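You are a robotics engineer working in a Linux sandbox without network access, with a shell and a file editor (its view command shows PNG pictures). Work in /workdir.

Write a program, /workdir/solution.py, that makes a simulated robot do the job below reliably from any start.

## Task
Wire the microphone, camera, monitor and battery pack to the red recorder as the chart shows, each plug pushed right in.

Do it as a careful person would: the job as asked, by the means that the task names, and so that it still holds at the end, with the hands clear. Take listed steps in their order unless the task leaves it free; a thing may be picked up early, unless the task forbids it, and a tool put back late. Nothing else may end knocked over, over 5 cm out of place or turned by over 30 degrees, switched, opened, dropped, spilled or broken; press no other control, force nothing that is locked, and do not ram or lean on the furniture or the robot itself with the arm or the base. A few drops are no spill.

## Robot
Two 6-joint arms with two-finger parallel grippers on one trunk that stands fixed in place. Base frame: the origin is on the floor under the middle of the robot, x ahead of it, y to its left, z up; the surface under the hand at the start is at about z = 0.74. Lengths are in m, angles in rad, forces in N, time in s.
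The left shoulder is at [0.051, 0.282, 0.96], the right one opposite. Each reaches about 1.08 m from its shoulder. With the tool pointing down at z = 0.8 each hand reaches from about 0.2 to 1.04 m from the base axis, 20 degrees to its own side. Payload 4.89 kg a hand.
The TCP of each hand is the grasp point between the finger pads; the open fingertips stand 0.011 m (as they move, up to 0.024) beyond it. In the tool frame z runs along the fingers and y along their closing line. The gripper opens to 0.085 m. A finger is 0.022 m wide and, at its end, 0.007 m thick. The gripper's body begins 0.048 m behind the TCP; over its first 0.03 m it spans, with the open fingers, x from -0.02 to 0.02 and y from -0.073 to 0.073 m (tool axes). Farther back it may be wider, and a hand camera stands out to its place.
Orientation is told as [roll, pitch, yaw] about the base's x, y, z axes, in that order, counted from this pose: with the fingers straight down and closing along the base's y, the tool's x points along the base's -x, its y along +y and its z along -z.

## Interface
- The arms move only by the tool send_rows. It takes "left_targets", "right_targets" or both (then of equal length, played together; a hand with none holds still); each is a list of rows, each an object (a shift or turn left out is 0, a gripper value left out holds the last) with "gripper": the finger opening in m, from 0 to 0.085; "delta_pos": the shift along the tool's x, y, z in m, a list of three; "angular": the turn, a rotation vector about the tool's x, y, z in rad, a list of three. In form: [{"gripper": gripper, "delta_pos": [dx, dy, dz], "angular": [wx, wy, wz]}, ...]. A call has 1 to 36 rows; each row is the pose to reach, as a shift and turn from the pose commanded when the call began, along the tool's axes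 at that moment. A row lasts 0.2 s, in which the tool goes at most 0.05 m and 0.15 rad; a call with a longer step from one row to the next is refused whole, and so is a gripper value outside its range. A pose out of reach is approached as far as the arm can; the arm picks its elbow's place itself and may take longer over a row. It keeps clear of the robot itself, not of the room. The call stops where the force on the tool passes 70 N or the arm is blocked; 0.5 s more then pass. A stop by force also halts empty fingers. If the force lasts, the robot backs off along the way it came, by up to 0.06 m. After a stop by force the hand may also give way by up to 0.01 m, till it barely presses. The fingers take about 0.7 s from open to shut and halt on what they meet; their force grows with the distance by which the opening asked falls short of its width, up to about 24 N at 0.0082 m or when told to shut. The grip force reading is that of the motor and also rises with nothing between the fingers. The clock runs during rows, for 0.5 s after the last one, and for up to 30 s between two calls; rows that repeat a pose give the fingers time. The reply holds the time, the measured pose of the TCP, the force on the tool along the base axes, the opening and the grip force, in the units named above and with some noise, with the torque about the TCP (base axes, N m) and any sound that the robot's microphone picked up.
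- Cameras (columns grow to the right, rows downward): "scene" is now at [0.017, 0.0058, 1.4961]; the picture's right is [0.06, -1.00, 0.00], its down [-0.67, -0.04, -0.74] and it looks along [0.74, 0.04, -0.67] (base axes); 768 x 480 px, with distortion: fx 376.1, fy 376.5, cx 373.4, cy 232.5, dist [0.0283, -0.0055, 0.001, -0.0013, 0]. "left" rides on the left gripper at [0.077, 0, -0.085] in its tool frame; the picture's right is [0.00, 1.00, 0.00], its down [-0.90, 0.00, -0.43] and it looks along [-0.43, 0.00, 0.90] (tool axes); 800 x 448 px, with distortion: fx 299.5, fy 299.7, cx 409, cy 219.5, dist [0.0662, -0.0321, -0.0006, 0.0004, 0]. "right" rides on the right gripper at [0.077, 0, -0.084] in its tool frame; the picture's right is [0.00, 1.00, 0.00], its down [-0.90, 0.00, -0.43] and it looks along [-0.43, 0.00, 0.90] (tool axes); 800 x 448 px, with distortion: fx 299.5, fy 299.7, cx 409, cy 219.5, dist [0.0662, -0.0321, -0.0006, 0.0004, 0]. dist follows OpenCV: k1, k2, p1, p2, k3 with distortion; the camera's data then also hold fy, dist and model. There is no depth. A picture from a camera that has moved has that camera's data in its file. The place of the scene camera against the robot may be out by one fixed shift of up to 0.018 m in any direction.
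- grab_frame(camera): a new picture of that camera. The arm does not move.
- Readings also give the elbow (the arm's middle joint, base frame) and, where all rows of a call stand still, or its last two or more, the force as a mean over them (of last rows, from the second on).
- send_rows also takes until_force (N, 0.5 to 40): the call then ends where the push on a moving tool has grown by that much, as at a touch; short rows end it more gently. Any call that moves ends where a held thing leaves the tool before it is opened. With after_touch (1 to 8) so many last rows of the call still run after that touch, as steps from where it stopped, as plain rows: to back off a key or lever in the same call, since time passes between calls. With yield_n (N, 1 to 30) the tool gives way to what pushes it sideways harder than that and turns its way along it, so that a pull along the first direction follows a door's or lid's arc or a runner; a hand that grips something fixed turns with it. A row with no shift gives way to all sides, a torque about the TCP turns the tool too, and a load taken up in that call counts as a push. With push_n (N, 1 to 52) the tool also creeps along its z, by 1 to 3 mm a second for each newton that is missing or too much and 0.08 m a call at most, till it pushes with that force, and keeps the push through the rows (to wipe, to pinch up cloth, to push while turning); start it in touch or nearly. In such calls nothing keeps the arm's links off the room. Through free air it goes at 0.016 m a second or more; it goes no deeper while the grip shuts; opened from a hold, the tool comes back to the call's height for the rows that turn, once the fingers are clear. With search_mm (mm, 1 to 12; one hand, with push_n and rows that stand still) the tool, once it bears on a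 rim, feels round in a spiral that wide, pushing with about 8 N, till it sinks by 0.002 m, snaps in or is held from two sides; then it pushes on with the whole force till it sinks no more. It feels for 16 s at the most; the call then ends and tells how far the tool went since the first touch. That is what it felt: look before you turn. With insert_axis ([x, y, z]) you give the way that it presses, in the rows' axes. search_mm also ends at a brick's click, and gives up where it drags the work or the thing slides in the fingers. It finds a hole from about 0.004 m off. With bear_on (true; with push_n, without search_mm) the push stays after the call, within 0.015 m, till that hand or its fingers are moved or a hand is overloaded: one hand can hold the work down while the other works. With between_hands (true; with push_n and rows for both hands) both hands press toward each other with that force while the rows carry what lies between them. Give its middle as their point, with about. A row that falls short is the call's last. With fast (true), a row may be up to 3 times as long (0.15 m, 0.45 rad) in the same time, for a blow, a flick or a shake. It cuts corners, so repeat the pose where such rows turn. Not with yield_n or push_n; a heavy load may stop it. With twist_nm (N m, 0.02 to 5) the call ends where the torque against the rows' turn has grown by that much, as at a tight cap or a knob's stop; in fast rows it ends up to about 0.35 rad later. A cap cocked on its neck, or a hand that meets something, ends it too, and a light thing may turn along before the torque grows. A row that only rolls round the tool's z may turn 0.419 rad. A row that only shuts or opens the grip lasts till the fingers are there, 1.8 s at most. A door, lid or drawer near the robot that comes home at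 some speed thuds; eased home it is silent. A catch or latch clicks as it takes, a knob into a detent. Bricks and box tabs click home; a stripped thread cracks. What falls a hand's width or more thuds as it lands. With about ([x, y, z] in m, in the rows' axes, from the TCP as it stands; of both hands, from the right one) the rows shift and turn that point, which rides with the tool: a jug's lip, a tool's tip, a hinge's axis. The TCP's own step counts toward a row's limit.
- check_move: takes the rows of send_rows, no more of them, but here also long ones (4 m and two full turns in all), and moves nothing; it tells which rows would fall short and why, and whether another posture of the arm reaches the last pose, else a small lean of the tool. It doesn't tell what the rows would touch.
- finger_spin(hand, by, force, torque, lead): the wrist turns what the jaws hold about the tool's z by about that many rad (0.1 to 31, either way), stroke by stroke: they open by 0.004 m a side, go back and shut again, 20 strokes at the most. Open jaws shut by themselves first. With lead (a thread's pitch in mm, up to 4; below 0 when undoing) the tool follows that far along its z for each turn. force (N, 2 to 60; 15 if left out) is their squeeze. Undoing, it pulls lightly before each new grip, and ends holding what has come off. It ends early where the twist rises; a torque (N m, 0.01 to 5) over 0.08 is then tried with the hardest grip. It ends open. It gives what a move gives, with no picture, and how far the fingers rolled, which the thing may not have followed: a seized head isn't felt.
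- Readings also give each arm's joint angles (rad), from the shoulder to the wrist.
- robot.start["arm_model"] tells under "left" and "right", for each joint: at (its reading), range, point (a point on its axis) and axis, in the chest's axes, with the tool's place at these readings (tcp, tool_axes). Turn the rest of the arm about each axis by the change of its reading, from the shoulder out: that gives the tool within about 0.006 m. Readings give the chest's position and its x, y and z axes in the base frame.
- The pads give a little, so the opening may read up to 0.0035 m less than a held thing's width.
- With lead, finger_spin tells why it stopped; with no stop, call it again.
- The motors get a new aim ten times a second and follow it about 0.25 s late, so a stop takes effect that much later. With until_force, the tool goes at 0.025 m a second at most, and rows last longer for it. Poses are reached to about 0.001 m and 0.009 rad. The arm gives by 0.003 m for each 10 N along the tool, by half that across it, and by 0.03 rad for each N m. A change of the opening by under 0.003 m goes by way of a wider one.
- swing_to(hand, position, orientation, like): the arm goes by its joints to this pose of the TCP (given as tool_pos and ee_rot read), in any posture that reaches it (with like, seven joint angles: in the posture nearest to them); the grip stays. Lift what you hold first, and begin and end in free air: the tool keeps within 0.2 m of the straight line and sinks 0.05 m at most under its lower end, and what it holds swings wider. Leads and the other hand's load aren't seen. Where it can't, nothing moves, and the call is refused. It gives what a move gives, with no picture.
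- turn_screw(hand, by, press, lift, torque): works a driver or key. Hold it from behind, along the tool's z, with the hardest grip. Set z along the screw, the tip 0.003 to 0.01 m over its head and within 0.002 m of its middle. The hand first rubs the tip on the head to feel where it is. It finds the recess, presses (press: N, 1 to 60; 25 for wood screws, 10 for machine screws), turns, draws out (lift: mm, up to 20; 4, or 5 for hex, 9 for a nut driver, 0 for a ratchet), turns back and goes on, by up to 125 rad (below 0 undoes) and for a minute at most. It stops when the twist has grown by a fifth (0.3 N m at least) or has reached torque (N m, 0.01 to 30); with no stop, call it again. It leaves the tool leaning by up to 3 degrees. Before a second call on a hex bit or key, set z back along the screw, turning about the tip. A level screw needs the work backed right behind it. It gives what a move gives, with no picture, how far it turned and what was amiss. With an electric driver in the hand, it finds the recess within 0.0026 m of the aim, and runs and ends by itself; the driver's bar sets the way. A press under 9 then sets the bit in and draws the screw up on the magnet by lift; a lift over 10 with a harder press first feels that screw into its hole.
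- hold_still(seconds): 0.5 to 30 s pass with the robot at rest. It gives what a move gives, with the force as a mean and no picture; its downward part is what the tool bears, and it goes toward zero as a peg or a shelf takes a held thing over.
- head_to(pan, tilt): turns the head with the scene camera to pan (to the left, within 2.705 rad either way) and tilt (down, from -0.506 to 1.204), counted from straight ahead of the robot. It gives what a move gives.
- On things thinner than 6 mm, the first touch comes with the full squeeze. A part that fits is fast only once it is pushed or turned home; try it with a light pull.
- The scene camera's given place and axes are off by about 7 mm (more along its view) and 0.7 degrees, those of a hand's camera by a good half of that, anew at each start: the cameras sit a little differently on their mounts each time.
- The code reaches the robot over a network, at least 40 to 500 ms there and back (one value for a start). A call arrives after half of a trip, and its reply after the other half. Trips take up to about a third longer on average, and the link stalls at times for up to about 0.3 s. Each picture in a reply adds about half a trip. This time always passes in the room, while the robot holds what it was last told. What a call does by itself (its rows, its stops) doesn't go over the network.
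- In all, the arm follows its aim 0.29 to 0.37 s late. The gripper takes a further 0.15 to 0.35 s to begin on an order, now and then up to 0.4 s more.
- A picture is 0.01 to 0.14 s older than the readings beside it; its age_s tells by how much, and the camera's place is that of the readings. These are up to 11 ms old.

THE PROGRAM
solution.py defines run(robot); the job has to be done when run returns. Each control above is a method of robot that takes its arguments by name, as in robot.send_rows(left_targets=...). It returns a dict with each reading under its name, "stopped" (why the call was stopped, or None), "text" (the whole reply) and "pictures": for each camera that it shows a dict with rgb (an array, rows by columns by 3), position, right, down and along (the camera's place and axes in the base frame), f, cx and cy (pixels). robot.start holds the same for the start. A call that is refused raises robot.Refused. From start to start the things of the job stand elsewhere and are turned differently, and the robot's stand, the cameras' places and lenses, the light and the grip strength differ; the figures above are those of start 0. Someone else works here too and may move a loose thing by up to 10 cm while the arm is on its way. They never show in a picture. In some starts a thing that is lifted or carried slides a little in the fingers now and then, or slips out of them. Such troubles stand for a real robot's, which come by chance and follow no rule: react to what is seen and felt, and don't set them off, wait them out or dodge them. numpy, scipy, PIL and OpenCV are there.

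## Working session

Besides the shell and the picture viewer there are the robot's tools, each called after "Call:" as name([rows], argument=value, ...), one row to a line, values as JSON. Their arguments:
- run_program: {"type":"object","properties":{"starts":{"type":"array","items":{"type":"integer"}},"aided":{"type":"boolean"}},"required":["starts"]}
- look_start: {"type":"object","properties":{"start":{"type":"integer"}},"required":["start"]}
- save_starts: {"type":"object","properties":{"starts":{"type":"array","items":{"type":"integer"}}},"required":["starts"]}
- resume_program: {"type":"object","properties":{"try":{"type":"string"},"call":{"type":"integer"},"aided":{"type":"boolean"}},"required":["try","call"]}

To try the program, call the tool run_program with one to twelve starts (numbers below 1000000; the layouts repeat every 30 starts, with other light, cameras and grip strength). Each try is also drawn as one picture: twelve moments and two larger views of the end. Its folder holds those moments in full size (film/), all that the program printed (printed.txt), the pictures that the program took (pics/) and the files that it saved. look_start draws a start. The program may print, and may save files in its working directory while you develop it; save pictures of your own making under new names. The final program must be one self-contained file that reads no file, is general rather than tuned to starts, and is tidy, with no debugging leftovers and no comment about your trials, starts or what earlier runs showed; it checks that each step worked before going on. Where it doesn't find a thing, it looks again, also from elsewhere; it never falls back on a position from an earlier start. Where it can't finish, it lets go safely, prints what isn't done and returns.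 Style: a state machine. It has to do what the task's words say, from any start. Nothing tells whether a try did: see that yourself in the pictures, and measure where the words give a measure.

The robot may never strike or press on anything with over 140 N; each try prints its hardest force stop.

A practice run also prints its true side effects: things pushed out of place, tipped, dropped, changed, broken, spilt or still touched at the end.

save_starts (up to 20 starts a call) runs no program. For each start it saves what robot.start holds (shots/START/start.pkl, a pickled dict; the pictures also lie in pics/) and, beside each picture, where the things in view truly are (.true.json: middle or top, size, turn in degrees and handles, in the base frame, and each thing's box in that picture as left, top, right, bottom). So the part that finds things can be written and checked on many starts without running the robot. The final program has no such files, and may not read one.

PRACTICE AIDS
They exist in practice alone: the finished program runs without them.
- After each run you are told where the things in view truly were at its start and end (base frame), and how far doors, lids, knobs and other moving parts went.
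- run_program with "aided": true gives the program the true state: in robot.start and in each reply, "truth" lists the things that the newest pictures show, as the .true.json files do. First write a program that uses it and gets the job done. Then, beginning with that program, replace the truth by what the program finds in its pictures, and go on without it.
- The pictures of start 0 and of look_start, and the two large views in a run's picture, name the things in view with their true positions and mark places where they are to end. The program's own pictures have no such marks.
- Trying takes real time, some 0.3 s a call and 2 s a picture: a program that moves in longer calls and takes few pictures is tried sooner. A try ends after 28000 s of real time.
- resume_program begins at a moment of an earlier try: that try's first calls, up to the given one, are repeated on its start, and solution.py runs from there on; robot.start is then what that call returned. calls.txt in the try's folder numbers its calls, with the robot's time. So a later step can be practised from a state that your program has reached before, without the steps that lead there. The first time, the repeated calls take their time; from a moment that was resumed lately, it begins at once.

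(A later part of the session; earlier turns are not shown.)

```bash
cd /workdir; cat src/a_head.py src/b_arm.py src/f_robot.py
```

```text
"""Wire the microphone, camera, monitor and battery pack to the red recorder.

The program surveys the table with both hand cameras, then runs a state machine
that takes one plug at a time: look, choose, take, aim, insert, let go, look again.
A lead that is caught under the chart or a device is first drawn out with both hands.
"""
import itertools
from dataclasses import dataclass, field, replace

import cv2
import numpy as np
from scipy import fft
from scipy.ndimage import gaussian_filter, maximum_filter1d
from scipy.optimize import least_squares
from scipy.sparse.csgraph import connected_components, dijkstra
from scipy.spatial import cKDTree
from scipy.spatial.transform import Rotation

HANDS = ("left", "right")
SIDE = {"left": 1.0, "right": -1.0}
OTHER = {"left": "right", "right": "left"}
AHEAD, LEFT, UP = np.eye(3)
TABLE = 0.74


class Trouble(Exception):
    """A step did not go as it should."""


# ------------------------------------------------------------------ the things

@dataclass(frozen=True)
class LeadKind:
    length: float   # of the cable between the plugs
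    width: float    # of the plug's body
    tip: float      # length of the metal tip

    @property
    def flat(self):
        return self.width > THICK


THICK, BODY = 0.013, 0.030   # of every plug
CABLE = 0.006
LEADS = {
    "blue": LeadKind(0.40, 0.021, 0.009),
    "yellow": LeadKind(0.47, 0.021, 0.009),
    "white": LeadKind(0.41, 0.013, 0.010),
    "red": LeadKind(0.47, 0.013, 0.014),
}


@dataclass(frozen=True)
class Socket:
    device: str
    label: str
    colour: str
    u: float
    v: float

    def __str__(self):
        return f"{self.colour} plug in {self.device} {self.label}"


# The chart's wiring.
WIRING = {
    "blue": (Socket("recorder", "CAMERA", "blue", -0.023, -0.028),
             Socket("camera", "OUT", "blue", 0.0145, 0.010)),
    "yellow": (Socket("recorder", "SCREEN", "yellow", 0.069, -0.028),
               Socket("monitor", "IN", "yellow", 0.0, -0.036)),
    "white": (Socket("recorder", "POWER", "white", 0.023, -0.028),
              Socket("battery", "OUT", "white", 0.0, -0.026)),
    "red": (Socket("recorder", "MIC", "red", -0.069, -0.028),
            Socket("microphone", "OUT", "red", 0.0, -0.036)),
}
# The recorder's flat plugs go first, as the hand must lean along its row of sockets
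# for them, and the leads in front before those behind, so that none has to cross an arch.
SOCKETS = [WIRING[colour][end] for colour, end in (
    ("blue", 0), ("blue", 1), ("yellow", 0), ("white", 0),
    ("white", 1), ("yellow", 1), ("red", 0), ("red", 1))]

# Each device in its own axes (u along its labels, v away from its front): the
# height of the face with the sockets, and boxes (u0, u1, v0, v1, top) round it.
FACE = {"recorder": 0.0455, "camera": 0.0795, "battery": 0.0615,
        "microphone": 0.0275, "monitor": 0.0275}
SOLIDS = {
    "recorder": [(-0.100, 0.100, -0.052, 0.052, 0.046), (-0.085, 0.085, 0.017, 0.039, 0.055)],
    "camera": [(-0.045, 0.043, -0.011, 0.050, 0.082), (-0.028, 0.028, -0.056, -0.011, 0.072)],
    "battery": [(-0.040, 0.040, -0.052, 0.052, 0.062)],
    "microphone": [(-0.042, 0.042, -0.055, 0.055, 0.028), (-0.020, 0.020, 0.012, 0.052, 0.161)],
    "monitor": [(-0.062, 0.062, -0.055, 0.055, 0.028), (-0.062, 0.062, 0.024, 0.057, 0.055),
                (-0.062, 0.062, 0.031, 0.057, 0.080), (-0.062, 0.062, 0.038, 0.057, 0.110)],
}
CAMERA_PLATE = (-0.059, -0.056, 0), (0.059, 0.056, 0.009)   # white, under the camera
CHART_WIDTH, CHART_SLOPE, CHART_DEPTH = 0.42, 0.305, 0.195
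CHART_LEAN = np.radians(30)


# -------------------------------------------------------------------- geometry

def unit(v):
    v = np.asarray(v, float)
    return v / np.linalg.norm(v, axis=-1, keepdims=True)


def level(v):
    return np.asarray(v) * [1, 1, 0]


def distance(a, b):
    return np.linalg.norm(a - b, axis=-1)


def combinations(*values):
    """Every combination of the values, as one array for each of them."""
    return np.array(list(itertools.product(*values)), float).T


def turn(axis, angle):
    """Rotation matrices about an axis, for one angle or an array of them."""
    return Rotation.from_rotvec(np.asarray(axis) * np.asarray(angle)[..., None]).as_matrix()


def frame(z, x):
    """Axes with the given z and an x as near as can be to the given one."""
    z = unit(z)
    x = unit(x - z * np.sum(x * z, -1, keepdims=True))
    return np.stack([x, np.cross(z, x), z], -1)


def angle_between(a, b):
    """Angle of the rotation that takes axes a to axes b."""
    return np.arccos(np.clip((np.sum(a * b, (-1, -2)) - 1) / 2, -1, 1))


@dataclass(frozen=True)
class Pose:
    """A place p and axes R; both may be stacks."""
    p: np.ndarray
    R: np.ndarray

    def __getitem__(self, index):
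        return Pose(self.p[index], self.R[index])

    def __matmul__(self, other):
        return Pose(self.p + (self.R @ other.p[..., None])[..., 0], self.R @ other.R)

    def inverse(self):
        back = np.swapaxes(self.R, -1, -2)
        return Pose(-(back @ self.p[..., None])[..., 0], back)

    def shifted(self, step):
        p = self.p + step
        return Pose(p, np.broadcast_to(self.R, p.shape + (3,)))

    def points(self, local):
        return self.p[..., None, :] + np.asarray(local) @ np.swapaxes(self.R, -1, -2)

    def local(self, points):
        return (np.asarray(points) - self.p) @ self.R


def stack(poses):
    return Pose(np.concatenate([np.reshape(pose.p, (-1, 3)) for pose in poses]),
                np.concatenate([np.reshape(pose.R, (-1, 3, 3)) for pose in poses]))


def on_table(x, y, yaw):
    return Pose(np.array([x, y, TABLE]), turn(UP, yaw))


def yaw_of(direction):
    return np.arctan2(direction[..., 1], direction[..., 0])


# ---------------------------------------------------------- the arms as solids

FINGERS_DOWN = np.diag([-1.0, 1.0, -1.0])
ARM_BASE = np.array([0.06, 0.42, 0.96])
UPPER_ARM, FOREARM, WRIST_OFFSET, WRIST_LINK, HAND_LENGTH = 0.425, 0.392, 0.134, 0.1, 0.242
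FINGERTIP = 0.0235
ROLL_LIMIT = 2.88


def mirror(hand):
    return np.array([1.0, SIDE[hand], 1.0])


def tilted(hand, p, about_x, about_y, about_z):
    """A tool pose given in degrees for the left hand, mirrored for the right."""
    R = Rotation.from_euler("zxy", [about_z, about_x, about_y], degrees=True).as_matrix()
    m = mirror(hand)
    return Pose(np.asarray(p) * m, R @ FINGERS_DOWN * np.outer(m, m))


class Posture:
    """The arm's links for a stack of tool places and tool directions."""

    def __init__(self, hand, p, z):
        self.m = mirror(hand)
        z = z * self.m
        wrist = p * self.m - HAND_LENGTH * z - ARM_BASE
        radius = np.maximum(np.hypot(wrist[:, 0], wrist[:, 1]), 0.2)
        swing = yaw_of(wrist) + np.arcsin(WRIST_OFFSET / radius)
        self.out = np.column_stack([np.cos(swing), np.sin(swing), 0 * swing])
        self.across = np.cross(UP, self.out)
        self.z, self.wrist = z, wrist
        self.neutral_x = unit(np.cross(self.across, z))
        self.link = wrist + WRIST_LINK * self.neutral_x
        x, height = np.sum(self.link * self.out, 1), self.link[:, 2]
        self.span = np.hypot(x, height)
        cos_bend = (self.span ** 2 - UPPER_ARM ** 2 - FOREARM ** 2) / (2 * UPPER_ARM * FOREARM)
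        bend = np.arccos(np.clip(cos_bend, -1, 1))
        lift = np.arctan2(x, height) - np.arctan2(FOREARM * np.sin(bend),
                                                  UPPER_ARM + FOREARM * np.cos(bend))
        self.elbow = UPPER_ARM * (np.sin(lift)[:, None] * self.out + np.cos(lift)[:, None] * UP)
        # Room, in m, left to the stretched and folded elbow and to the straight wrist.
        self.room = np.minimum.reduce([UPPER_ARM + FOREARM - 0.004 - self.span, self.span - 0.25,
                                       0.2 * (0.92 - np.abs(np.sum(z * self.across, 1)))])

    def roll_of(self, R):
        x = R[..., 0] * self.m
        return np.arctan2(np.sum(x * np.cross(self.z, self.neutral_x), 1),
                          np.sum(x * self.neutral_x, 1))

    def axes_at(self, roll):
        x = (np.cos(roll)[:, None] * self.neutral_x
             + np.sin(roll)[:, None] * np.cross(self.z, self.neutral_x))
        return frame(self.z * self.m, x * self.m)

    def balls(self):
        """Centres and radii of balls that cover the links up to the wrist."""
        across, link = self.across, self.link
        fore_end = link + 0.127 * across
        balls = [(t * self.elbow - 0.138 * across, 0.065) for t in (0.7, 1.0)]
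        balls += [(self.elbow, 0.07)]
        balls += [(self.elbow + t * (fore_end - self.elbow), 0.05) for t in np.linspace(0.2, 1, 7)]
        balls += [(link + t * across, 0.046) for t in (0.15, 0.065, 0.0)]
        balls += [(link + t * self.neutral_x, 0.045) for t in (0.025, -0.05)]
        centres = np.stack([centre for centre, _ in balls], 1)
        return (centres + ARM_BASE) * self.m, np.array([radius for _, radius in balls])


def hand_balls(opening):
    """Balls (x, y, z, radius) that cover the gripper, in tool axes."""
    half = opening / 2
    finger = [(x, half + y, z, r) for x in (-0.006, 0.006)
              for y, z, r in ((0.003, 0.019, 0.005), (0.005, 0.008, 0.007), (0.006, -0.004, 0.007))]
    finger += [(0, 0.6 * half + 0.018, -0.022, 0.016), (0, 0.4 * half + 0.030, -0.046, 0.019),
               (0, 0.048, -0.070, 0.020)]
    body = [(0, 0, -0.062, 0.026), (0, 0, -0.09, 0.038), (-0.036, 0, -0.102, 0.022)]
    body += [(0, 0, z, 0.043) for z in np.linspace(-0.125, -0.275, 5)]
    camera = [(0.082, 0, -0.100, 0.021), (0.056, 0, -0.114, 0.014)]
    return np.array(finger + [(x, -y, z, r) for x, y, z, r in finger] + body + camera)


def finger_balls(opening):
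    return hand_balls(opening)[np.r_[0:6, 9:15]]


def body_balls(opening):
    return np.delete(hand_balls(opening), np.r_[0:6, 9:15], 0)


def plug_balls(kind):
    """Balls that cover a plug, in its axes: z toward the tip, y across its width."""
    side = (kind.width - THICK) / 2
    balls = [(0, y, z, 0.0068) for y in {-side, side} for z in (-0.009, 0, 0.009)]
    return np.array(balls + [(0, 0, BODY / 2 + kind.tip - 0.003, 0.003), (0, 0, -0.021, 0.004)])


def placed(pose, balls):
    return np.column_stack([pose.points(balls[:, :3]), balls[:, 3]])


def arm_balls(hand, poses, tool):
    """Centres and radii of the balls on tool and arm, and the room left to the joints."""
    posture = Posture(hand, poses.p, poses.R[..., 2])
    centres, radii = posture.balls()
    room = np.minimum(posture.room, 0.1 * (ROLL_LIMIT - np.abs(posture.roll_of(poses.R))))
    return (np.concatenate([poses.points(tool[:, :3]), centres], 1),
            np.concatenate([tool[:, 3], radii]), room)


def arm_at(hand, pose, tool):
    centres, radii, _ = arm_balls(hand, stack([pose]), tool)
    return np.column_stack([centres[0], radii])


# -------------------------------------------------------------------- the robot

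class Arms:
    """Moves the hands along paths in the base frame, and keeps the readings and sounds."""

    def __init__(self, robot):
        self.robot, self.reading = robot, robot.start
        self.snaps = self.pops = 0   # a plug snaps as it goes home and pops as it comes loose

    def listen(self, reply):
        heard = str(reply.get("heard"))
        self.snaps += heard.count("snap")
        self.pops += heard.count("pop")
        return reply

    def picture(self, hand):
        return self.listen(self.robot.grab_frame(camera=hand))["pictures"][hand]

    def pose(self, hand):
        R = Rotation.from_euler("xyz", self.reading[f"{hand}_ee_rot"]).as_matrix() @ FINGERS_DOWN
        return Pose(np.array(self.reading[f"{hand}_tool_pos"], float), R)

    def opening(self, hand):
        return self.reading[f"{hand}_gripper_width"]

    def force(self, hand):
        return np.linalg.norm(self.reading[f"{hand}_ft_force"])

    def send(self, rows, **options):
        targets = {f"{hand}_targets": hand_rows for hand, hand_rows in rows.items()}
        try:
            self.reading = self.listen(self.robot.send_rows(**targets, **options))
        except self.robot.Refused as refusal:
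            raise Trouble(f"a move was refused: {refusal}") from refusal
        return self.reading["stopped"]

    def rows_to(self, hand, poses, opening):
        steps = self.pose(hand).inverse() @ poses
        rows = [{"delta_pos": p.tolist(), "angular": w.tolist()}
                for p, w in zip(steps.p, Rotation.from_matrix(steps.R).as_rotvec())]
        return rows if opening is None else [dict(row, gripper=opening) for row in rows]

    def follow(self, paths, opening=None, pace=1.0, settle=0, **options):
        """Play dense paths, one a hand; returns why the move stopped, or None."""
        progress = {hand: np.r_[0, np.cumsum(rows_between(path))] for hand, path in paths.items()}
        count = max(1, int(np.ceil(max(s[-1] for s in progress.values()) / pace / 0.93)))
        shares = np.minimum(np.arange(1, count + settle + 1) / count, 1)
        for part in np.array_split(shares, int(np.ceil(len(shares) / 36))):
            poses = {hand: path_at(path, progress[hand], part) for hand, path in paths.items()}
            stopped = self.send({hand: self.rows_to(hand, poses[hand], opening) for hand in paths},
                                **options)
            if stopped:
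                return stopped
            for hand in paths:
                here, goal = self.pose(hand), poses[hand][-1]
                if distance(here.p, goal.p) > 0.015 or angle_between(here.R, goal.R) > 0.1:
                    return f"the {hand} hand fell short"
        return None

    def line(self, hand, *goals, **options):
        return self.follow({hand: straight_path(self.pose(hand), *goals)}, **options)

    def line_exactly(self, hand, goal, **options):
        """A straight move, followed up until the readings agree with the goal."""
        stopped = self.line(hand, goal, settle=1, **options)
        for _ in range(2):
            if stopped or distance(self.pose(hand).p, goal.p) < 0.0008:
                break
            stopped = self.line(hand, goal, settle=1)
        return stopped

    def grip(self, hand, opening):
        self.send({hand: [{"gripper": opening}]})
        return self.opening(hand)

    def shift(self, hand, step, **options):
        return self.line(hand, self.pose(hand).shifted(step), **options)

    def feel_down(self, hand, push, search):
        """Press what is held straight down, feeling round for a hole; tells whether it snapped in."""
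        snaps = self.snaps
        self.send({hand: [{}] * 5}, push_n=push, search_mm=search,
                  insert_axis=(self.pose(hand).R.T @ -UP).tolist())
        return self.snaps > snaps


def path_at(path, progress, shares):
    index = np.interp(shares * progress[-1], progress + 1e-9 * np.arange(len(progress)),
                      np.arange(len(progress)))
    index[shares >= 1] = len(progress) - 1
    low = np.minimum(index.astype(int), len(progress) - 2)
    t = index - low
    a, b = path[low], path[low + 1]
    rotation = Rotation.from_matrix(np.swapaxes(a.R, 1, 2) @ b.R).as_rotvec()
    return Pose(a.p + t[:, None] * (b.p - a.p), a.R @ turn(rotation, t))
```

```bash
cd /workdir; cat src/e3_leads.py src/e2_room.py
```

```text
# ------------------------------------------------------------ finding the leads

# Things against which a lead of a colour cannot be told apart.
CAMOUFLAGE = {"red": ("recorder", "chart", "neighbours"), "blue": ("battery", "chart", "neighbours"),
              "yellow": ("chart", "neighbours"), "white": ("plate", "chart", "neighbours")}
VOXEL = 0.003
TINT_UNIT = 400   # tints are stored as whole numbers
PLUG_FIT = {"red": 0.47, "blue": 0.45, "yellow": 0.45, "white": 0.52}


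def ray_lengths(origin, rays, solids):
    """How far each ray goes before it meets one of the boxes."""
    lengths = np.full(rays.shape[:-1], 9.0)
    for pose, half in solids:
        start, inverse = pose.local(origin), 1 / (rays @ pose.R + 1e-9)
        middle, spread = -start * inverse, half * np.abs(inverse)
        enter, leave = (middle - spread).max(-1), (middle + spread).min(-1)
        lengths = np.where((enter < leave) & (enter > 0), np.minimum(lengths, enter), lengths)
    return lengths


def surround(rgb, view, rays):
    """The white tint that is left where all light things as narrow as a plug are taken away."""
    depth = (view.camera.p[2] - TABLE) / np.maximum(-rays[..., 2], 0.1) * (rays @ view.camera.R[:, 2])
    width = cv2.resize(np.float32(0.02 * view.K[0, 0] / np.maximum(depth, 0.05)), view.size)
    brightest = blur(np.maximum.reduce(cv2.split(rgb)), 1.0)
    brightest = around = cv2.morphologyEx(brightest, cv2.MORPH_CLOSE, np.ones((7, 7)))
    for least, size in ((0, 13), (13, 19), (19, 27), (27, 39), (39, 55)):
        opened = cv2.morphologyEx(brightest, cv2.MORPH_OPEN, np.ones((size, size)))
        around = np.where(width > least, opened, around)
    return tint(cv2.merge([around] * 3), "white")


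class Sight:
    """What one view tells about the leads, given where the solid things stand."""

    def __init__(self, view, room):
        def enlarged(image):
            return cv2.resize(cv2.erode(np.float32(image), np.ones((2, 2))), view.size,
                              interpolation=cv2.INTER_NEAREST)

        self.view, rgb, rays = view, view.rgb, view.rays(4)
        lengths = {name: ray_lengths(view.camera.p, rays, solids)
                   for name, solids in room.solids().items()}
        free = np.minimum.reduce(list(lengths.values()))
        self.depth = enlarged(free * (rays @ view.camera.R[:, 2]) + 0.01) * view.clear
        self.tints, votes = {}, []
        for colour in LEADS:
            backdrop = np.minimum.reduce([lengths[name] for name in CAMOUFLAGE[colour]])
            plain = view.clear * enlarged((backdrop > free) | (free == 9))
            share = tint(rgb, colour)
            self.tints[colour] = np.int16(TINT_UNIT * np.maximum(share, 0))
            if colour == "white":
                share -= surround(rgb, view, rays)
            votes.append(np.uint8(plain * (1 + 20 * ramp(share, 0.3, 1.1))))
        # One layer a colour: 0 where the view cannot tell, else from 1 (no) to 21 (yes).
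        self.votes = cv2.merge(votes)

    def sample(self, colour, points):
        """A colour's tint at points in space, and whether the view can tell it there."""
        pixels, depth = self.view.project(points)
        pixels = np.float32(pixels).reshape(-1, points.shape[-2], 2)
        values = cv2.remap(self.tints[colour], pixels, None, cv2.INTER_LINEAR) / TINT_UNIT
        votes = cv2.remap(self.votes, pixels, None, cv2.INTER_NEAREST)[..., list(LEADS).index(colour)]
        free = cv2.remap(self.depth, pixels, None, cv2.INTER_NEAREST) * (votes > 0)
        return values.reshape(depth.shape), (depth > 0.03) & (depth < free.reshape(depth.shape))


def find_cables(sights, room):
    """For each colour, the places (x, y, z, agreement) where the views agree on a lead."""
    corner, shape, places = room.chart.p + [-0.47, -0.54, 0.002], (200, 335), []
    for layer in range(85):
        plane = Pose(corner + layer * VOXEL * UP, np.eye(3))
        votes, voters = np.zeros((2, *shape[::-1], len(LEADS)), np.uint8)
        for sight in sights:
            homography = sight.view.homography(plane, VOXEL)
            vote, _ = lay(sight.votes, homography, shape, cv2.INTER_NEAREST)
            free, depth = lay(sight.depth, homography, shape, cv2.INTER_NEAREST)
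            vote = cv2.copyTo(vote, np.uint8((depth > 0.03) & (depth < free)))
            votes += vote
            voters += vote > 0
        agreement = (votes - voters) / np.float32(20) / np.maximum(voters, 3)
        j, i, colour = np.nonzero(agreement > 0.5)
        places.append(np.column_stack([plane.p + VOXEL * np.column_stack([i, j, 0 * i]),
                                       agreement[j, i, colour], colour]))
    places = np.concatenate(places)
    places = places[Obstacles(room.boxes()).clearance(places[:, None, :3], 0, table=False) > 0.002]
    return {colour: places[places[:, 4] == k, :4] for k, colour in enumerate(LEADS)}


def run_lengths(places):
    """For each place, how far the unbroken run of places stretches that it belongs to."""
    cells, cell_of = np.unique(np.round(places[:, :3] / 0.006), axis=0, return_inverse=True)
    tree = cKDTree(cells)
    count, run_of = connected_components(tree.sparse_distance_matrix(tree, 2.1))
    lengths = [0.006 * np.linalg.norm(np.ptp(cells[run_of == run], axis=0)) for run in range(count)]
    return np.array(lengths)[run_of[cell_of]]


def outline(kind, plugs, eye):
    """Points on the outlines of plugs as seen from an eye, outward directions, and lengths."""
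    view = unit((plugs.inverse() @ Pose(eye, np.eye(3))).p)[:, None, :]
    rounding = 0.004
    body = np.array([THICK / 2 - rounding, kind.width / 2 - rounding, BODY / 2])
    steps = {0: (-1, 1), 1: (-1, 0, 1) if kind.flat else (-1, 1), 2: (-0.84, -0.42, 0, 0.42, 0.84)}
    edges = [(axis, side, step, 1) for axis in range(3) for side in (-1, 1) for step in steps[axis]]
    edges += [(2, side, step, 0) for side in (-1, 1) for step in (-1.25, -1.55, -1.85)]
    axis, side, step, on_body = np.array(edges).T[..., None]
    along = np.eye(3)[np.int32(axis[:, 0])]
    normal = side * np.cross(view, along)
    share = np.linalg.norm(normal, axis=-1, keepdims=True) + 1e-9
    normal = normal / share
    points = along * step * body + (1 - along) * np.tanh(30 * normal) * body * on_body
    points += normal * [1, 1, 0] * np.where(on_body, rounding, 0.003)
    turned = np.swapaxes(plugs.R, 1, 2)
    return plugs.p[:, None] + points @ turned, normal @ turned, share[..., 0]


def outline_fit(sights, colour, plugs, reach):
    """How well the plugs' outlines show in the views (0 to 1), and in how many views."""
    total = weights = views = 0
    for sight in sights:
        points, normals, lengths = outline(LEADS[colour], plugs, sight.view.camera.p)
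        inner, inner_seen = sight.sample(colour, points - reach * normals)
        outer, outer_seen = sight.sample(colour, points + reach * normals)
        seen = lengths * inner_seen * outer_seen / lengths.sum(1, keepdims=True)
        nearness = 1 / np.linalg.norm(plugs.p - sight.view.camera.p, axis=1)
        total = total + nearness * np.sum(seen * np.tanh(inner - outer), 1)
        weights = weights + nearness * (0.7 * seen.sum(1) + 0.3 * (seen.sum(1) > 0))
        views = views + seen.sum(1)
    return total / (weights + 1), views


def lowest_point(kind, plugs):
    return plugs.p[..., 2] - np.abs(plugs.R[..., 2, :]) @ [THICK / 2, kind.width / 2, BODY / 2]


def improve(score, poses, spread, sizes):
    """The best pose near the given ones, by drawing ever closer round the best so far.

    The spread is in the poses' own axes: three shifts and three turns.
    """
    rng = np.random.default_rng(0)
    for size in sizes:
        best = poses[np.argsort(-score(poses, size))[:8]]
        steps = size * np.array(spread) * rng.standard_normal((160, 6)) * (rng.random((160, 6)) < 0.6)
        steps = Pose(steps[:, :3], Rotation.from_rotvec(steps[:, 3:]).as_matrix())
        poses = stack([best, best[np.arange(160) % len(best.p)] @ steps])
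    return poses[np.argmax(score(poses, size))]


def settle_plug(sights, colour, place):
    """Fit a loose plug near a place to the views; it most likely lies flat on the table."""
    kind = LEADS[colour]

    def score(plugs, size):
        height = lowest_point(kind, plugs) - TABLE
        tilt = np.hypot(plugs.R[:, 2, 2], plugs.R[:, 2, 1] * plugs.R[:, 2, 0])
        doubt = np.tanh(tilt / 0.15) + np.tanh(np.maximum(height, 0) / 0.003)
        return (outline_fit(sights, colour, plugs, 0.0012 + 0.002 * size)[0]
                - (0.08 if colour == "white" else 0.03) * doubt + 30 * np.minimum(height, 0))

    yaw, pitch, roll, slide = combinations(np.radians(range(0, 360, 15)), (-1, -0.5, 0, 0.5, 1),
                                           (0, np.pi / 2)[:1 + kind.flat], (-0.003, 0.003))
    R = turn(UP, yaw) @ turn(LEFT, pitch) @ frame(AHEAD, UP) @ turn(UP, roll)
    raised = Pose(place + slide[:, None] * R[..., 2], R)
    lying = raised[pitch == 0]
    lying = lying.shifted(np.outer(TABLE - lowest_point(kind, lying), UP))
    spread = (0.003, 0.003, 0.003, 0.15, 0.15, 0.3 * kind.flat)
    rough = improve(score, stack([raised, lying]), spread, (1, 0.8, 0.6, 0.5))
    slide, flip = combinations(np.arange(-0.012, 0.0121, 0.002), (0, np.pi))
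    either_way = rough @ Pose(np.outer(slide, UP), turn(AHEAD, flip))
    plug = improve(score, either_way, spread, np.geomspace(0.6, 0.1, 9))
    height = lowest_point(kind, plug) - TABLE
    return plug.shifted(-height * UP) if height < 0.0035 else plug


def find_plugs(sights, colour, places, wanted):
    """The loose plugs of a lead: where it is thickest, and the views show a plug's outline."""
    tree, found = cKDTree(places[:, :3]), []
    # A plug most likely lies low; a white patch with no cable to it may be anything.
    doubt = 0.08 * ramp(places[:, 2] - TABLE, 0.02, 0.07)
    if colour == "white":
        doubt = 2 * doubt + 0.15 * ramp(-run_lengths(places), -0.11, -0.05)
    bulk = np.array([np.sum(places[near, 3] ** 3)
                     for near in tree.query_ball_point(places[:, :3], 0.0095)])
    bulk = bulk * (1 - 3 * doubt) * (places[:, 2] < TABLE + 0.13)
    for _ in range(6 * wanted + 2):
        if sum(margin > 0.1 for margin, _ in found) >= wanted or bulk.max(initial=0) < 5:
            break
        place, its_doubt = places[np.argmax(bulk), :3], doubt[np.argmax(bulk)]
        near = [sight for sight in sights if sight.sample(colour, place[None])[1][0]]
        plug = settle_plug(near, colour, place)
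        (fit,), (count,) = outline_fit(near, colour, stack([plug]), 0.0018)
        margin = fit - PLUG_FIT[colour] - its_doubt - 0.05 * max(2.5 - count, 0)
        rivals = [other for other in found if np.linalg.norm(other[1].p - plug.p) < 0.013]
        if margin > max((other[0] for other in rivals), default=0):
            found = [other for other in found if not any(other is rival for rival in rivals)]
            found.append((margin, plug))
        if margin > 0.1:
            bulk[tree.query_ball_point(plug.p, 0.022)] = 0
        bulk[tree.query_ball_point(place, 0.016)] = 0
    return [plug for _, plug in sorted(found, key=lambda other: -other[0])[:wanted]]


def confirm_plug(sight, colour, plug):
    """A plug's pose, corrected by a close view, or None if it is not there."""
    sideways, best = unit(np.cross(UP, plug.R[:, 2]) + 1e-6 * LEFT), plug
    for size in (1, 0.5, 0.2):
        shift, slide, yaw = size * combinations(*(np.linspace(-x, x, 7) for x in (0.005, 0.006, 0.12)))
        plugs = Pose(best.p + np.outer(shift, sideways) + np.outer(slide, plug.R[:, 2]),
                     turn(UP, yaw) @ best.R)
        fits = outline_fit([sight], colour, plugs, 0.001 + 0.002 * size)[0]
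        best = plugs[np.argmax(fits - 20 * np.abs(plug.local(plugs.p)[:, 2]))]
    (fit,), (seen,) = outline_fit([sight], colour, stack([best]), 0.0018)
    if seen < 0.7:
        return plug
    return best if fit > 0.45 else None


def trace_cable(places, plug):
    """Poses along the cable behind a plug, with z toward the plug."""
    line = list(plug.points([(0, 0, -0.015), (0, 0, -0.03)]))
    for _ in range(6):
        near = places[distance(places, line[-1] + 0.016 * unit(line[-1] - line[-2])) < 0.011]
        if not len(near):
            break
        x, y, z = near.mean(0)
        line.append(np.array([x, y, z if z > TABLE + 0.01 else TABLE + CABLE / 2]))
    return [Pose(here, frame(before - after, UP)) for before, here, after in zip(line[1:], line[2:], line[3:])]


# ------------------------------------------------------- the chart and the room

def find_chart(views, features, recorder):
    """The middle of the chart's foot, from the print on its leaning face."""
    offset = features - recorder.p
    x, y, z = features[(offset[:, 2] > 0.04) & (offset[:, 0] > 0.15)
                       & (np.abs(offset[:, 1]) < 0.26)].T
    if len(x) < 30:
        raise Trouble("the chart was not seen")
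    foot = x - (z - TABLE) * np.tan(CHART_LEAN)
    middle, slope = least_squares(lambda c: c[0] + c[1] * y - foot, [np.median(foot), 0],
                                  loss="cauchy", f_scale=0.002).x
    chart = on_table(middle, 0, -np.pi / 2 - np.arctan(slope))
    # Its light edges give its place sideways.
    strip = chart_panel(chart) @ Pose(np.array([-0.4, 0.02, 0]), np.eye(3))
    steps, weights = 0, 1e-3
    for view in views:
        laid, weight = view.on_plane(tint(view.rgb, "white") / 2, strip, 0.001, (800, 60))
        weight = np.minimum(weight[:, 6:], weight[:, :-6])
        steps += np.sum(weight * np.tanh(laid[:, 6:] - laid[:, :-6]), 0)
        weights += weight.sum(0)
    steps, width = steps / weights, round(1000 * CHART_WIDTH)
    edge = 0.001 * np.argmax(gaussian_filter(steps[:-width] - steps[width:], 2)) - 0.397
    return chart.shifted(chart.R[:, 0] * (edge + CHART_WIDTH / 2))


@dataclass
class Room:
    """Where the solid things stand."""
    chart: Pose
    devices: dict

    def solids(self):
        """Boxes by name; the walls and the neighbouring work are placed by the chart."""
        bench = on_table(*self.chart.p[:2], 0)
        boxes = {name: device_boxes(name, pose) for name, pose in self.devices.items()}
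        boxes["plate"] = [box(self.devices["camera"], *CAMERA_PLATE)]
        boxes["chart"] = chart_boxes(self.chart)
        boxes["walls"] = [box(bench, (0.19, -1, -1), (1, 1, 1)), box(bench, (-1, -1, -1), (1, -0.565, 1))]
        boxes["neighbours"] = [box(bench, (-0.05, 0.46, 0), (1, 1, 0.27)),
                               box(bench, (-0.36, 0.46, 0), (1, 1, 0.04))]
        boxes["table"] = [box(bench, (-0.37, -1, -0.1), (1, 1, 0))]
        return boxes

    def boxes(self):
        """All that stands above the table."""
        return [solid for name, solids in self.solids().items() if name != "table" for solid in solids]

    def mouth(self, socket):
        """The middle of a socket's opening, with the device's axes."""
        return self.devices[socket.device] @ Pose(
            np.array([socket.u, socket.v, FACE[socket.device]]), np.eye(3))

    def seated(self, socket, spin=0.0):
        """The pose of a plug that is pushed right into a socket, turned about its own axis."""
        mouth = self.mouth(socket)
        R = frame(-UP, mouth.R[:, 0]) @ turn(UP, spin)
        return Pose(np.broadcast_to(mouth.p + BODY / 2 * UP, R.shape[:-1]), R)
```

```bash
cd /workdir; cat src/g1_plan.py src/g2_scene.py
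```

```text
# ----------------------------------------------------------------------- grasps

HOVER, STAND_OFF = 0.07, 0.035
HOPELESS = 100
# The pitch is the angle from the plug's axis to the fingers.  A plug that is to be
# wired must sit square in the pads, and the hand must clear the socket's device.
FOR_WIRING = dict(pitches=range(25, 96, 10), yaws=range(-20, 21, 10), rolls=range(-12, 13, 6), flips=(0, 1))
FOR_SHIFTING = dict(pitches=range(40, 131, 10), yaws=(-20, -10, 0, 10, 20),
                    rolls=range(-30, 31, 6), flips=(0, 1))
FOR_PINCHING = dict(pitches=range(60, 121, 15), yaws=(-15, 0, 15), rolls=(-10, 0, 10), flips=(0, 1))


@dataclass
class Grasp:
    """One way, or a stack of ways, to take a plug."""
    tool: Pose      # where the fingers close
    held: Pose      # the plug in tool axes once the pads have squared it up
    width: float    # what the fingers close on
    opening: float  # of the fingers before that
    roll: float     # of the fingers about the plug, as they close
    cost: float

    def __getitem__(self, index):
        return Grasp(*(value[index] for value in vars(self).values()))

    def best(self):
        return self[np.argmin(self.cost)]


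def fingertip_drop(R, opening):
    """How far the fingers' lowest corner lies below the middle between their ends."""
    return 0.011 * np.abs(R[..., 2, 0]) + (opening / 2 + 0.007) * np.abs(R[..., 2, 1])


def pose_cost(hand, poses, tool, obstacles):
    """A cost that is small where the hand is within reach and well clear of everything."""
    centres, radii, room = arm_balls(hand, poses, tool)
    gap = obstacles.clearance(centres, radii)
    return (4 * nearness(gap, 0.006) + 4 * nearness(room, 0.004) + HOPELESS * ((gap < 0) | (room < 0.002))
            + 4 * pressing(obstacles.cable_clearance(centres, radii), 0.008))


def grasp_options(hand, plug, widths, obstacles, best_pitch, pitches, yaws, rolls, flips):
    """Grasps across a plug, whose widths are given along its y and its x."""
    quarter, *angles, flip = combinations(range(4), pitches, yaws, rolls, flips)
    sides = plug.R @ turn(UP, quarter * np.pi / 2)
    usable = (sides[:, 2, 0] > -0.3) & (np.abs(sides[:, 2, 1]) < 0.75)
    quarter, flip, sides = quarter[usable], flip[usable], sides[usable]
    pitch, yaw, roll = np.radians(angles)[:, usable]
    leaning = turn(LEFT, -pitch) @ turn(UP, flip * np.pi)
    R = sides @ turn(AHEAD, yaw) @ turn(UP, roll) @ leaning
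    width = np.where(quarter % 2, widths[1], widths[0])
    opening = width + 0.009 + 0.002 * np.round((0.02 * np.abs(yaw) + 0.008 * np.abs(roll)) / 0.002)
    tips = plug.p + (sides @ np.column_stack([0.011 * np.abs(np.cos(pitch)) - 0.0055, 0 * pitch,
                                              0.003 * np.cos(pitch)])[..., None])[..., 0]
    lift = np.maximum(TABLE + 0.001 + fingertip_drop(R, opening) - tips[:, 2], 0)
    tool = Pose(tips + np.outer(lift, UP) - FINGERTIP * R[..., 2], R)
    centre = (tool.inverse() @ plug).p * [1, 0, 1]
    held = Pose(centre, np.swapaxes(leaning, 1, 2) @ turn(UP, -quarter * np.pi / 2))
    cost = (np.abs(np.degrees(pitch) - best_pitch) / 12 + (yaw / 0.16) ** 2 + (roll / 0.13) ** 2
            + HOPELESS * (lift > 0.013) + flip)
    for size in np.unique(opening):
        these = opening == size
        fingers = np.vstack([finger_balls(size) - [0, 0, back, 0] for back in (0, 0.007, 0.02)])
        fingers = tool[these].points(fingers[:, :3]), fingers[:, 3]
        gap = obstacles.clearance(*fingers, table=False)
        cost[these] += 30 * nearness(gap, 0.0015) + HOPELESS * (gap < 0)
        cost[these] += 10 * ramp(obstacles.cable_clearance(*fingers), 0.0, -0.005)
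        cost[these] += pose_cost(hand, tool[these], body_balls(size), obstacles)
        cost[these] += pose_cost(hand, tool[these].shifted(-STAND_OFF * R[these, :, 2]),
                                 hand_balls(size), obstacles) / 4
    return Grasp(tool, held, width, opening, roll, cost)


def pinch_options(hand, plug, cable, obstacles):
    """For each of some places on the cable behind a plug, the best grasp on the cable there."""
    grasps = [grasp_options(hand, place, (CABLE, CABLE), obstacles, 90, **FOR_PINCHING).best()
              for place in trace_cable(cable, plug)]
    return [replace(grasp, held=grasp.tool.inverse() @ plug,
                    cost=grasp.cost + 6 + 50 * distance(grasp.tool.p, plug.p)) for grasp in grasps]


def carrying(grasp, kind):
    """Balls for the hand with a plug in it; one that is held by its cable dangles and gives way."""
    plug = [placed(grasp.held, plug_balls(kind))] if grasp.width > CABLE else []
    return np.vstack([hand_balls(grasp.width), *plug])


def wrist_roll(hand, poses):
    return Posture(hand, poses.p, poses.R[..., 2]).roll_of(poses.R)


def plan_insertion(hand, grasp, socket, room, obstacles, other_end):
    """The best way round for a held plug to sit in a socket: its cost and the plug's turn."""
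    spins = np.radians((0, 180) if LEADS[socket.colour].flat else range(0, 360, 15))
    tool = room.seated(socket, spins) @ grasp.held.inverse()
    opening = grasp.width + 0.009
    fingers = tool.points(finger_balls(opening)[:, :3]), finger_balls(opening)[:, 3]
    cost = pose_cost(hand, tool, body_balls(opening), obstacles)
    cost += 4 * nearness(obstacles.clearance(*fingers), 0.002)
    cost += pose_cost(hand, tool.shifted(HOVER * UP), hand_balls(opening), obstacles) / 2
    cost += 0.6 * np.abs(wrist_roll(hand, tool) - wrist_roll(hand, stack([grasp.tool])))
    # The cable should fall away from the hand, not over it.
    away = unit(level(other_end - room.mouth(socket).p))
    arches = other_end[2] > TABLE + 0.03
    cost += (12 if arches else 3) * ramp(-level(tool.R[..., 2]) @ away / 0.7, -0.5, 1) ** 2
    return cost.min(), spins[np.argmin(cost)]


def laying(grasp, plug, spots):
    """Tool poses that put a plug, taken with this grasp, down at the spots."""
    R = spots.R @ frame(plug.R[:, 2], UP + 1e-6 * AHEAD).T @ grasp.tool.R
    tool = Pose(spots.p - (R @ grasp.held.p[:, None])[..., 0], R)
    tips = tool.p + FINGERTIP * R[..., 2]
    lift = np.maximum(TABLE + 0.002 + fingertip_drop(R, grasp.opening) - tips[..., 2], 0.001)
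    return tool.shifted(lift[..., None] * UP)


# --------------------------------------------------------------------- planning

# A pose of the left hand (x, y, z, then degrees about x, y and z); the right mirrors it.
PARK = (0.58, 0.36, 1.03, 0, 0, 0)


def station(hand, values, origin=(0, 0, 0)):
    return tilted(hand, values[:3], *values[3:]).shifted(origin)


def parked_arm(hand):
    return arm_at(hand, station(hand, PARK), hand_balls(0))


@dataclass
class Move:
    """What a hand is to do with a plug: put it in a socket, or else lay it down at a spot."""
    hand: str
    colour: str
    plug: Pose
    grasp: Grasp
    cost: float = 0.0
    socket: Socket = None
    spin: float = 0.0
    spot: Pose = None

    def likeness(self, other):
        """0 for another plug or purpose, 1 for the same, and 2 if the grasp is the same too."""
        if (self.colour != other.colour or (self.socket is None) != (other.socket is None)
                or distance(self.plug.p, other.plug.p) > 0.12):
            return 0
        return 1 + int(angle_between(self.grasp.tool.R, other.grasp.tool.R) < 0.15)


def cheapest(moves):
    return min(moves, key=lambda move: move.cost, default=None)


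def least_cost(moves):
    return min((move.cost for move in moves), default=np.inf)


@dataclass
class Scene:
    """What the last look showed, and which sockets have their plugs."""
    room: Room
    plugged: dict = field(default_factory=dict)   # by socket, the turn of its plug
    doubted: list = field(default_factory=list)   # sockets whose plugs may have come loose
    cables: dict = field(default_factory=dict)    # by colour, places on the lead
    loose: dict = field(default_factory=dict)     # by colour, poses of the loose plugs

    def open_sockets(self, colour=None):
        return [socket for socket in SOCKETS
                if socket not in self.plugged and colour in (None, socket.colour)]

    def other_end(self, colour, plug):
        ends = [end for end in self.ends(colour) if distance(end, plug.p) > 0.012]
        return ends[0] if ends else plug.p - 0.3 * plug.R[:, 2]

    def obstacles(self, other_arm, colour=None, plug=None):
        """All that is in a hand's way, but for a colour's whole lead or the plug to be taken."""
        def counts(its_colour, places, reach):
            if its_colour != colour:
                return np.ones(np.shape(places)[:-1], bool)
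            return distance(places, plug.p) > reach if plug else np.zeros(np.shape(places)[:-1], bool)

        balls = [other_arm + [0, 0, 0, 0.025]]
        stem = [(0, 0, z, CABLE / 2) for z in (-0.028, -0.036, -0.044)]
        for socket, spin in self.plugged.items():
            seated = self.room.seated(socket, spin)
            if not plug or distance(seated.p, plug.p) > 0.012:
                balls.append(placed(seated, np.vstack([plug_balls(LEADS[socket.colour]), stem])))
        # Loose plugs may be brushed, as they slide aside.
        balls += [placed(other, plug_balls(LEADS[its_colour])) - [0, 0, 0, 0.003] for its_colour in LEADS
                  for other in self.loose[its_colour] if counts(its_colour, other.p, 0.012)]
        cables = np.vstack([places[counts(its_colour, places, 0.13)]
                            for its_colour, places in self.cables.items()])
        for end in itertools.chain(*map(self.ends, LEADS)):
            cables = cables[distance(cables, end) > 0.022]
        return Obstacles(self.room.boxes(), np.vstack(balls), cables)

    # ---- keeping up with what is seen

    def update(self, sights, pops):
        """Find the cables and loose plugs anew; gives how many plugs have left their sockets."""
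        before = len(self.plugged)
        for colour, places in find_cables(sights, self.room).items():
            self.cables[colour] = places[places[:, 3] > 0.7, :3]
            filled = [socket for socket in WIRING[colour] if socket in self.plugged]
            empty = [socket for socket in filled if not self.shows_plug(socket)]
            for socket in set(filled) - set(empty):
                places = places[distance(places[:, :3], self.room.seated(socket).p) > 0.04]
            wanted = 2 - len(filled)
            plugs = find_plugs(sights, colour, places, wanted + len(empty))
            if pops or len(plugs) > wanted:
                self.plugged = {key: spin for key, spin in self.plugged.items() if key not in empty}
            self.loose[colour] = plugs[:len(self.open_sockets(colour))]
            self.drop_strays(colour)
        return before - len(self.plugged)

    def ends(self, colour):
        seated = [self.room.seated(socket) for socket in WIRING[colour] if socket in self.plugged]
        return [plug.p for plug in seated + self.loose[colour]]

    def drop_strays(self, colour):
        """Forget specks, and places that the lead is too short to reach."""
        places = self.cables[colour]
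        detour = sum(distance(places, end) for end in self.ends(colour))
        self.cables[colour] = places[(run_lengths(places) > 0.035) & (detour < LEADS[colour].length + 0.07)]

    def shows_plug(self, socket):
        """Whether a lead of the right colour is seen to rise from a socket."""
        x, y, z = (self.cables[socket.colour] - self.room.seated(socket).p).T
        return np.any((z > -0.005) & (z < 0.08) & (np.hypot(x, y) < 0.008 + 0.35 * z))

    def all_seen(self):
        return all(len(self.loose[colour]) == len(self.open_sockets(colour)) for colour in LEADS)

    def guess_lead(self, move):
        """Until the next look, take a lead that was just moved to arch to its other end."""
        colour = move.colour
        self.cables[colour] = np.zeros((0, 3))
        if move.socket in self.plugged:
            others = [socket for socket in WIRING[colour] if socket != move.socket]
            a = self.room.seated(move.socket).p
            b = self.room.seated(others[0]).p if others[0] in self.plugged else self.other_end(colour, move.plug)
            far_share = 1 if others[0] in self.plugged else 0.2
            t, rise = combinations(np.linspace(0.05, 0.95, 40), (0.10, 0.15, 0.21))[..., None]
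            self.cables[colour] = (a + t * t * (3 - 2 * t) * (b - a)
                                   + 3 * t * (1 - t) * (1 - t + t * far_share) * rise * UP)
        self.loose[colour] = []

    # ---- choosing the next move

    def tasks(self):
        """The open sockets in their order, each with the loose plug that is meant for it."""
        meant = {}
        for colour, (recorder, device) in WIRING.items():
            sockets, place = self.open_sockets(colour), self.room.mouth(device).p
            plugs = sorted(self.loose[colour], key=lambda plug: -distance(plug.p, place))
            if len(plugs) < len(sockets):
                sockets = sorted(sockets, key=lambda socket: sum(
                    distance(plug.p, self.room.mouth(socket).p) for plug in plugs))
            meant.update(zip(sockets, plugs))
        return [(socket, meant[socket]) for socket in SOCKETS if socket in meant]

    def plan(self, history):
        """The first plug in the order that can be wired well, or else brought to where it can."""
        def priced(moves, delay):
            for move in moves:
                move.cost += delay + 3 * sum(move.likeness(earlier) ** 1.3 for earlier in history)
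                move.cost += 7 * sum(bool(move.spot and earlier.spot) for earlier in history
                                     if earlier.colour == move.colour)
            return moves

        moves, waiting = [], self.open_sockets()
        flat_waits = any(socket.device == "recorder" and LEADS[socket.colour].flat for socket in waiting)
        for socket, plug in self.tasks():
            crowds = flat_waits and socket.device == "recorder" and not LEADS[socket.colour].flat
            delay = 8 * waiting.index(socket) + 15 * (socket.colour != waiting[0].colour) + 30 * crowds
            if delay < least_cost(moves):
                moves += priced(self.plan_wiring(plug, socket), delay)
            if delay + 20 < least_cost(moves):
                moves += priced(self.plan_shifts(plug, socket), delay)
        if least_cost(moves) > 2 * HOPELESS:
            raise Trouble("no loose plug is seen within reach")
        return cheapest(moves)

    def grasps(self, hand, colour, plug, other_arm, best_pitch, options):
        return grasp_options(hand, plug, (LEADS[colour].width, THICK),
                             self.obstacles(other_arm, colour, plug), best_pitch, **options)

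    def plan_wiring(self, plug, socket):
        """Moves that take a plug straight to its socket."""
        colour, moves = socket.colour, []
        for hand in HANDS:
            other_arm = parked_arm(OTHER[hand])
            grasps = self.grasps(hand, colour, plug, other_arm, 45, FOR_WIRING)
            obstacles, other_end = self.obstacles(other_arm, colour), self.other_end(colour, plug)
            insertions = {}
            for k in np.flatnonzero(grasps.cost < 50)[np.argsort(grasps.cost[grasps.cost < 50])]:
                grasp = grasps[k]
                way = tuple(grasp.held.R.round(2).flat)
                if way not in insertions:
                    insertions[way] = plan_insertion(hand, grasp, socket, self.room, obstacles, other_end)
                cost, spin = insertions[way]
                if cost < HOPELESS:
                    moves.append(Move(hand, colour, plug, grasp, grasp.cost + cost, socket, spin))
        return moves

    def plan_press(self, socket):
        """A move that takes hold of a plug in its socket, to push it home again, or None."""
        plug = self.room.seated(socket, self.plugged[socket])
        grasps = {hand: self.grasps(hand, socket.colour, plug, parked_arm(OTHER[hand]), 45, FOR_WIRING).best()
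                  for hand in HANDS}
        return cheapest(Move(hand, socket.colour, plug, grasp, grasp.cost, socket, self.plugged[socket])
                        for hand, grasp in grasps.items() if grasp.cost < 50)

    def plan_shifts(self, plug, socket):
        """Moves that lay a plug, taken by its body or its cable, where it can be wired from."""
        colour, moves = socket.colour, []
        for hand in HANDS:
            other_arm = parked_arm(OTHER[hand])
            grasps = [self.grasps(hand, colour, plug, other_arm, 80, FOR_SHIFTING).best()]
            if grasps[0].cost > 8:
                grasps += pinch_options(hand, plug, self.cables[colour],
                                        self.obstacles(other_arm, colour, plug))
            moves += [Move(hand, colour, plug, grasp, grasp.cost) for grasp in grasps if grasp.cost < 60]
        moves = sorted(moves, key=lambda move: move.cost)[:2]
        for move in moves:
            cost, move.spot = self.best_spot(move, socket)
            move.cost = 12 + 0.7 * move.cost + cost
        return [move for move in moves if move.cost < HOPELESS]

    def best_spot(self, move, socket):
        """Where to lay a plug so that it is easy to wire from there, and the cost of doing both."""
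        colour, plug, kind = move.colour, move.plug, LEADS[move.colour]
        around = self.obstacles(parked_arm(OTHER[move.hand]), colour)
        other_end = self.other_end(colour, plug)
        dx, dy, swing = combinations(np.arange(-0.2, 0.21, 0.02), np.arange(-0.21, 0.22, 0.03),
                                     np.radians(range(-100, 101, 20)))
        spots = Pose(np.column_stack([plug.p[0] + dx, plug.p[1] + dy, TABLE + THICK / 2 + 0 * dx]),
                     turn(UP, yaw_of(plug.R[:, 2]) + swing) @ frame(AHEAD, UP))
        span = distance(spots.p, other_end)
        cost = 15 * np.hypot(dx, dy) + 0.5 * np.abs(swing)
        cost += HOPELESS * (distance(spots.p, plug.p) + 0.06 * np.abs(swing) < 0.025)
        # The cable is springy: the plug stays put if it points away from the other end, well out.
        cost += 3 * (1 - np.sum(spots.R[..., 2] * unit(level(spots.p - other_end)), 1))
        cost += 15 * np.maximum(0.7 * kind.length - span, 0)
        longest = distance(plug.p, other_end)
        if len(self.loose[colour]) == 2:
            cost += 100 * np.maximum(longest - 0.03 - span, 0)
            longest += 0.15
        cost += 200 * np.maximum(span - max(kind.length - 0.07, longest), 0)
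        margin = spots.points([(0, 0, z) for z in (-0.04, -0.015, 0.015)]), 0.02
        cost += 4 * nearness(around.clearance(*margin, table=False), 0.006)
        cost += 2 * pressing(around.cable_clearance(*margin), 0.005)
        cost += HOPELESS * (np.abs(self.room.chart.local(spots.p)[:, 1] + 0.16) > 0.14)
        few = np.argsort(cost)[:400]
        spots, cost = spots[few], cost[few]
        body = body_balls(kind.width + 0.009)
        cost += pose_cost(move.hand, laying(move.grasp, plug, spots), body, around)
        retake = spots @ Pose(np.array([0.019, 0, -0.0145]), turn(LEFT, -np.pi / 4))
        rough = np.minimum(*(pose_cost(hand, retake.shifted(0.015 * AHEAD), body,
                                       self.obstacles(parked_arm(OTHER[hand]), colour)) for hand in HANDS))
        few = np.argsort(cost + rough)[:6]
        others = [other for other in self.loose[colour] if distance(other.p, plug.p) > 0.012]
        later = replace(self, cables={**self.cables, colour: np.zeros((0, 3))},
                        loose={**self.loose, colour: others})
        totals = [cost[k] + min(least_cost(later.plan_wiring(spots[k], socket)), HOPELESS) for k in few]
        return min(totals), spots[few[np.argmin(totals)]]
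```

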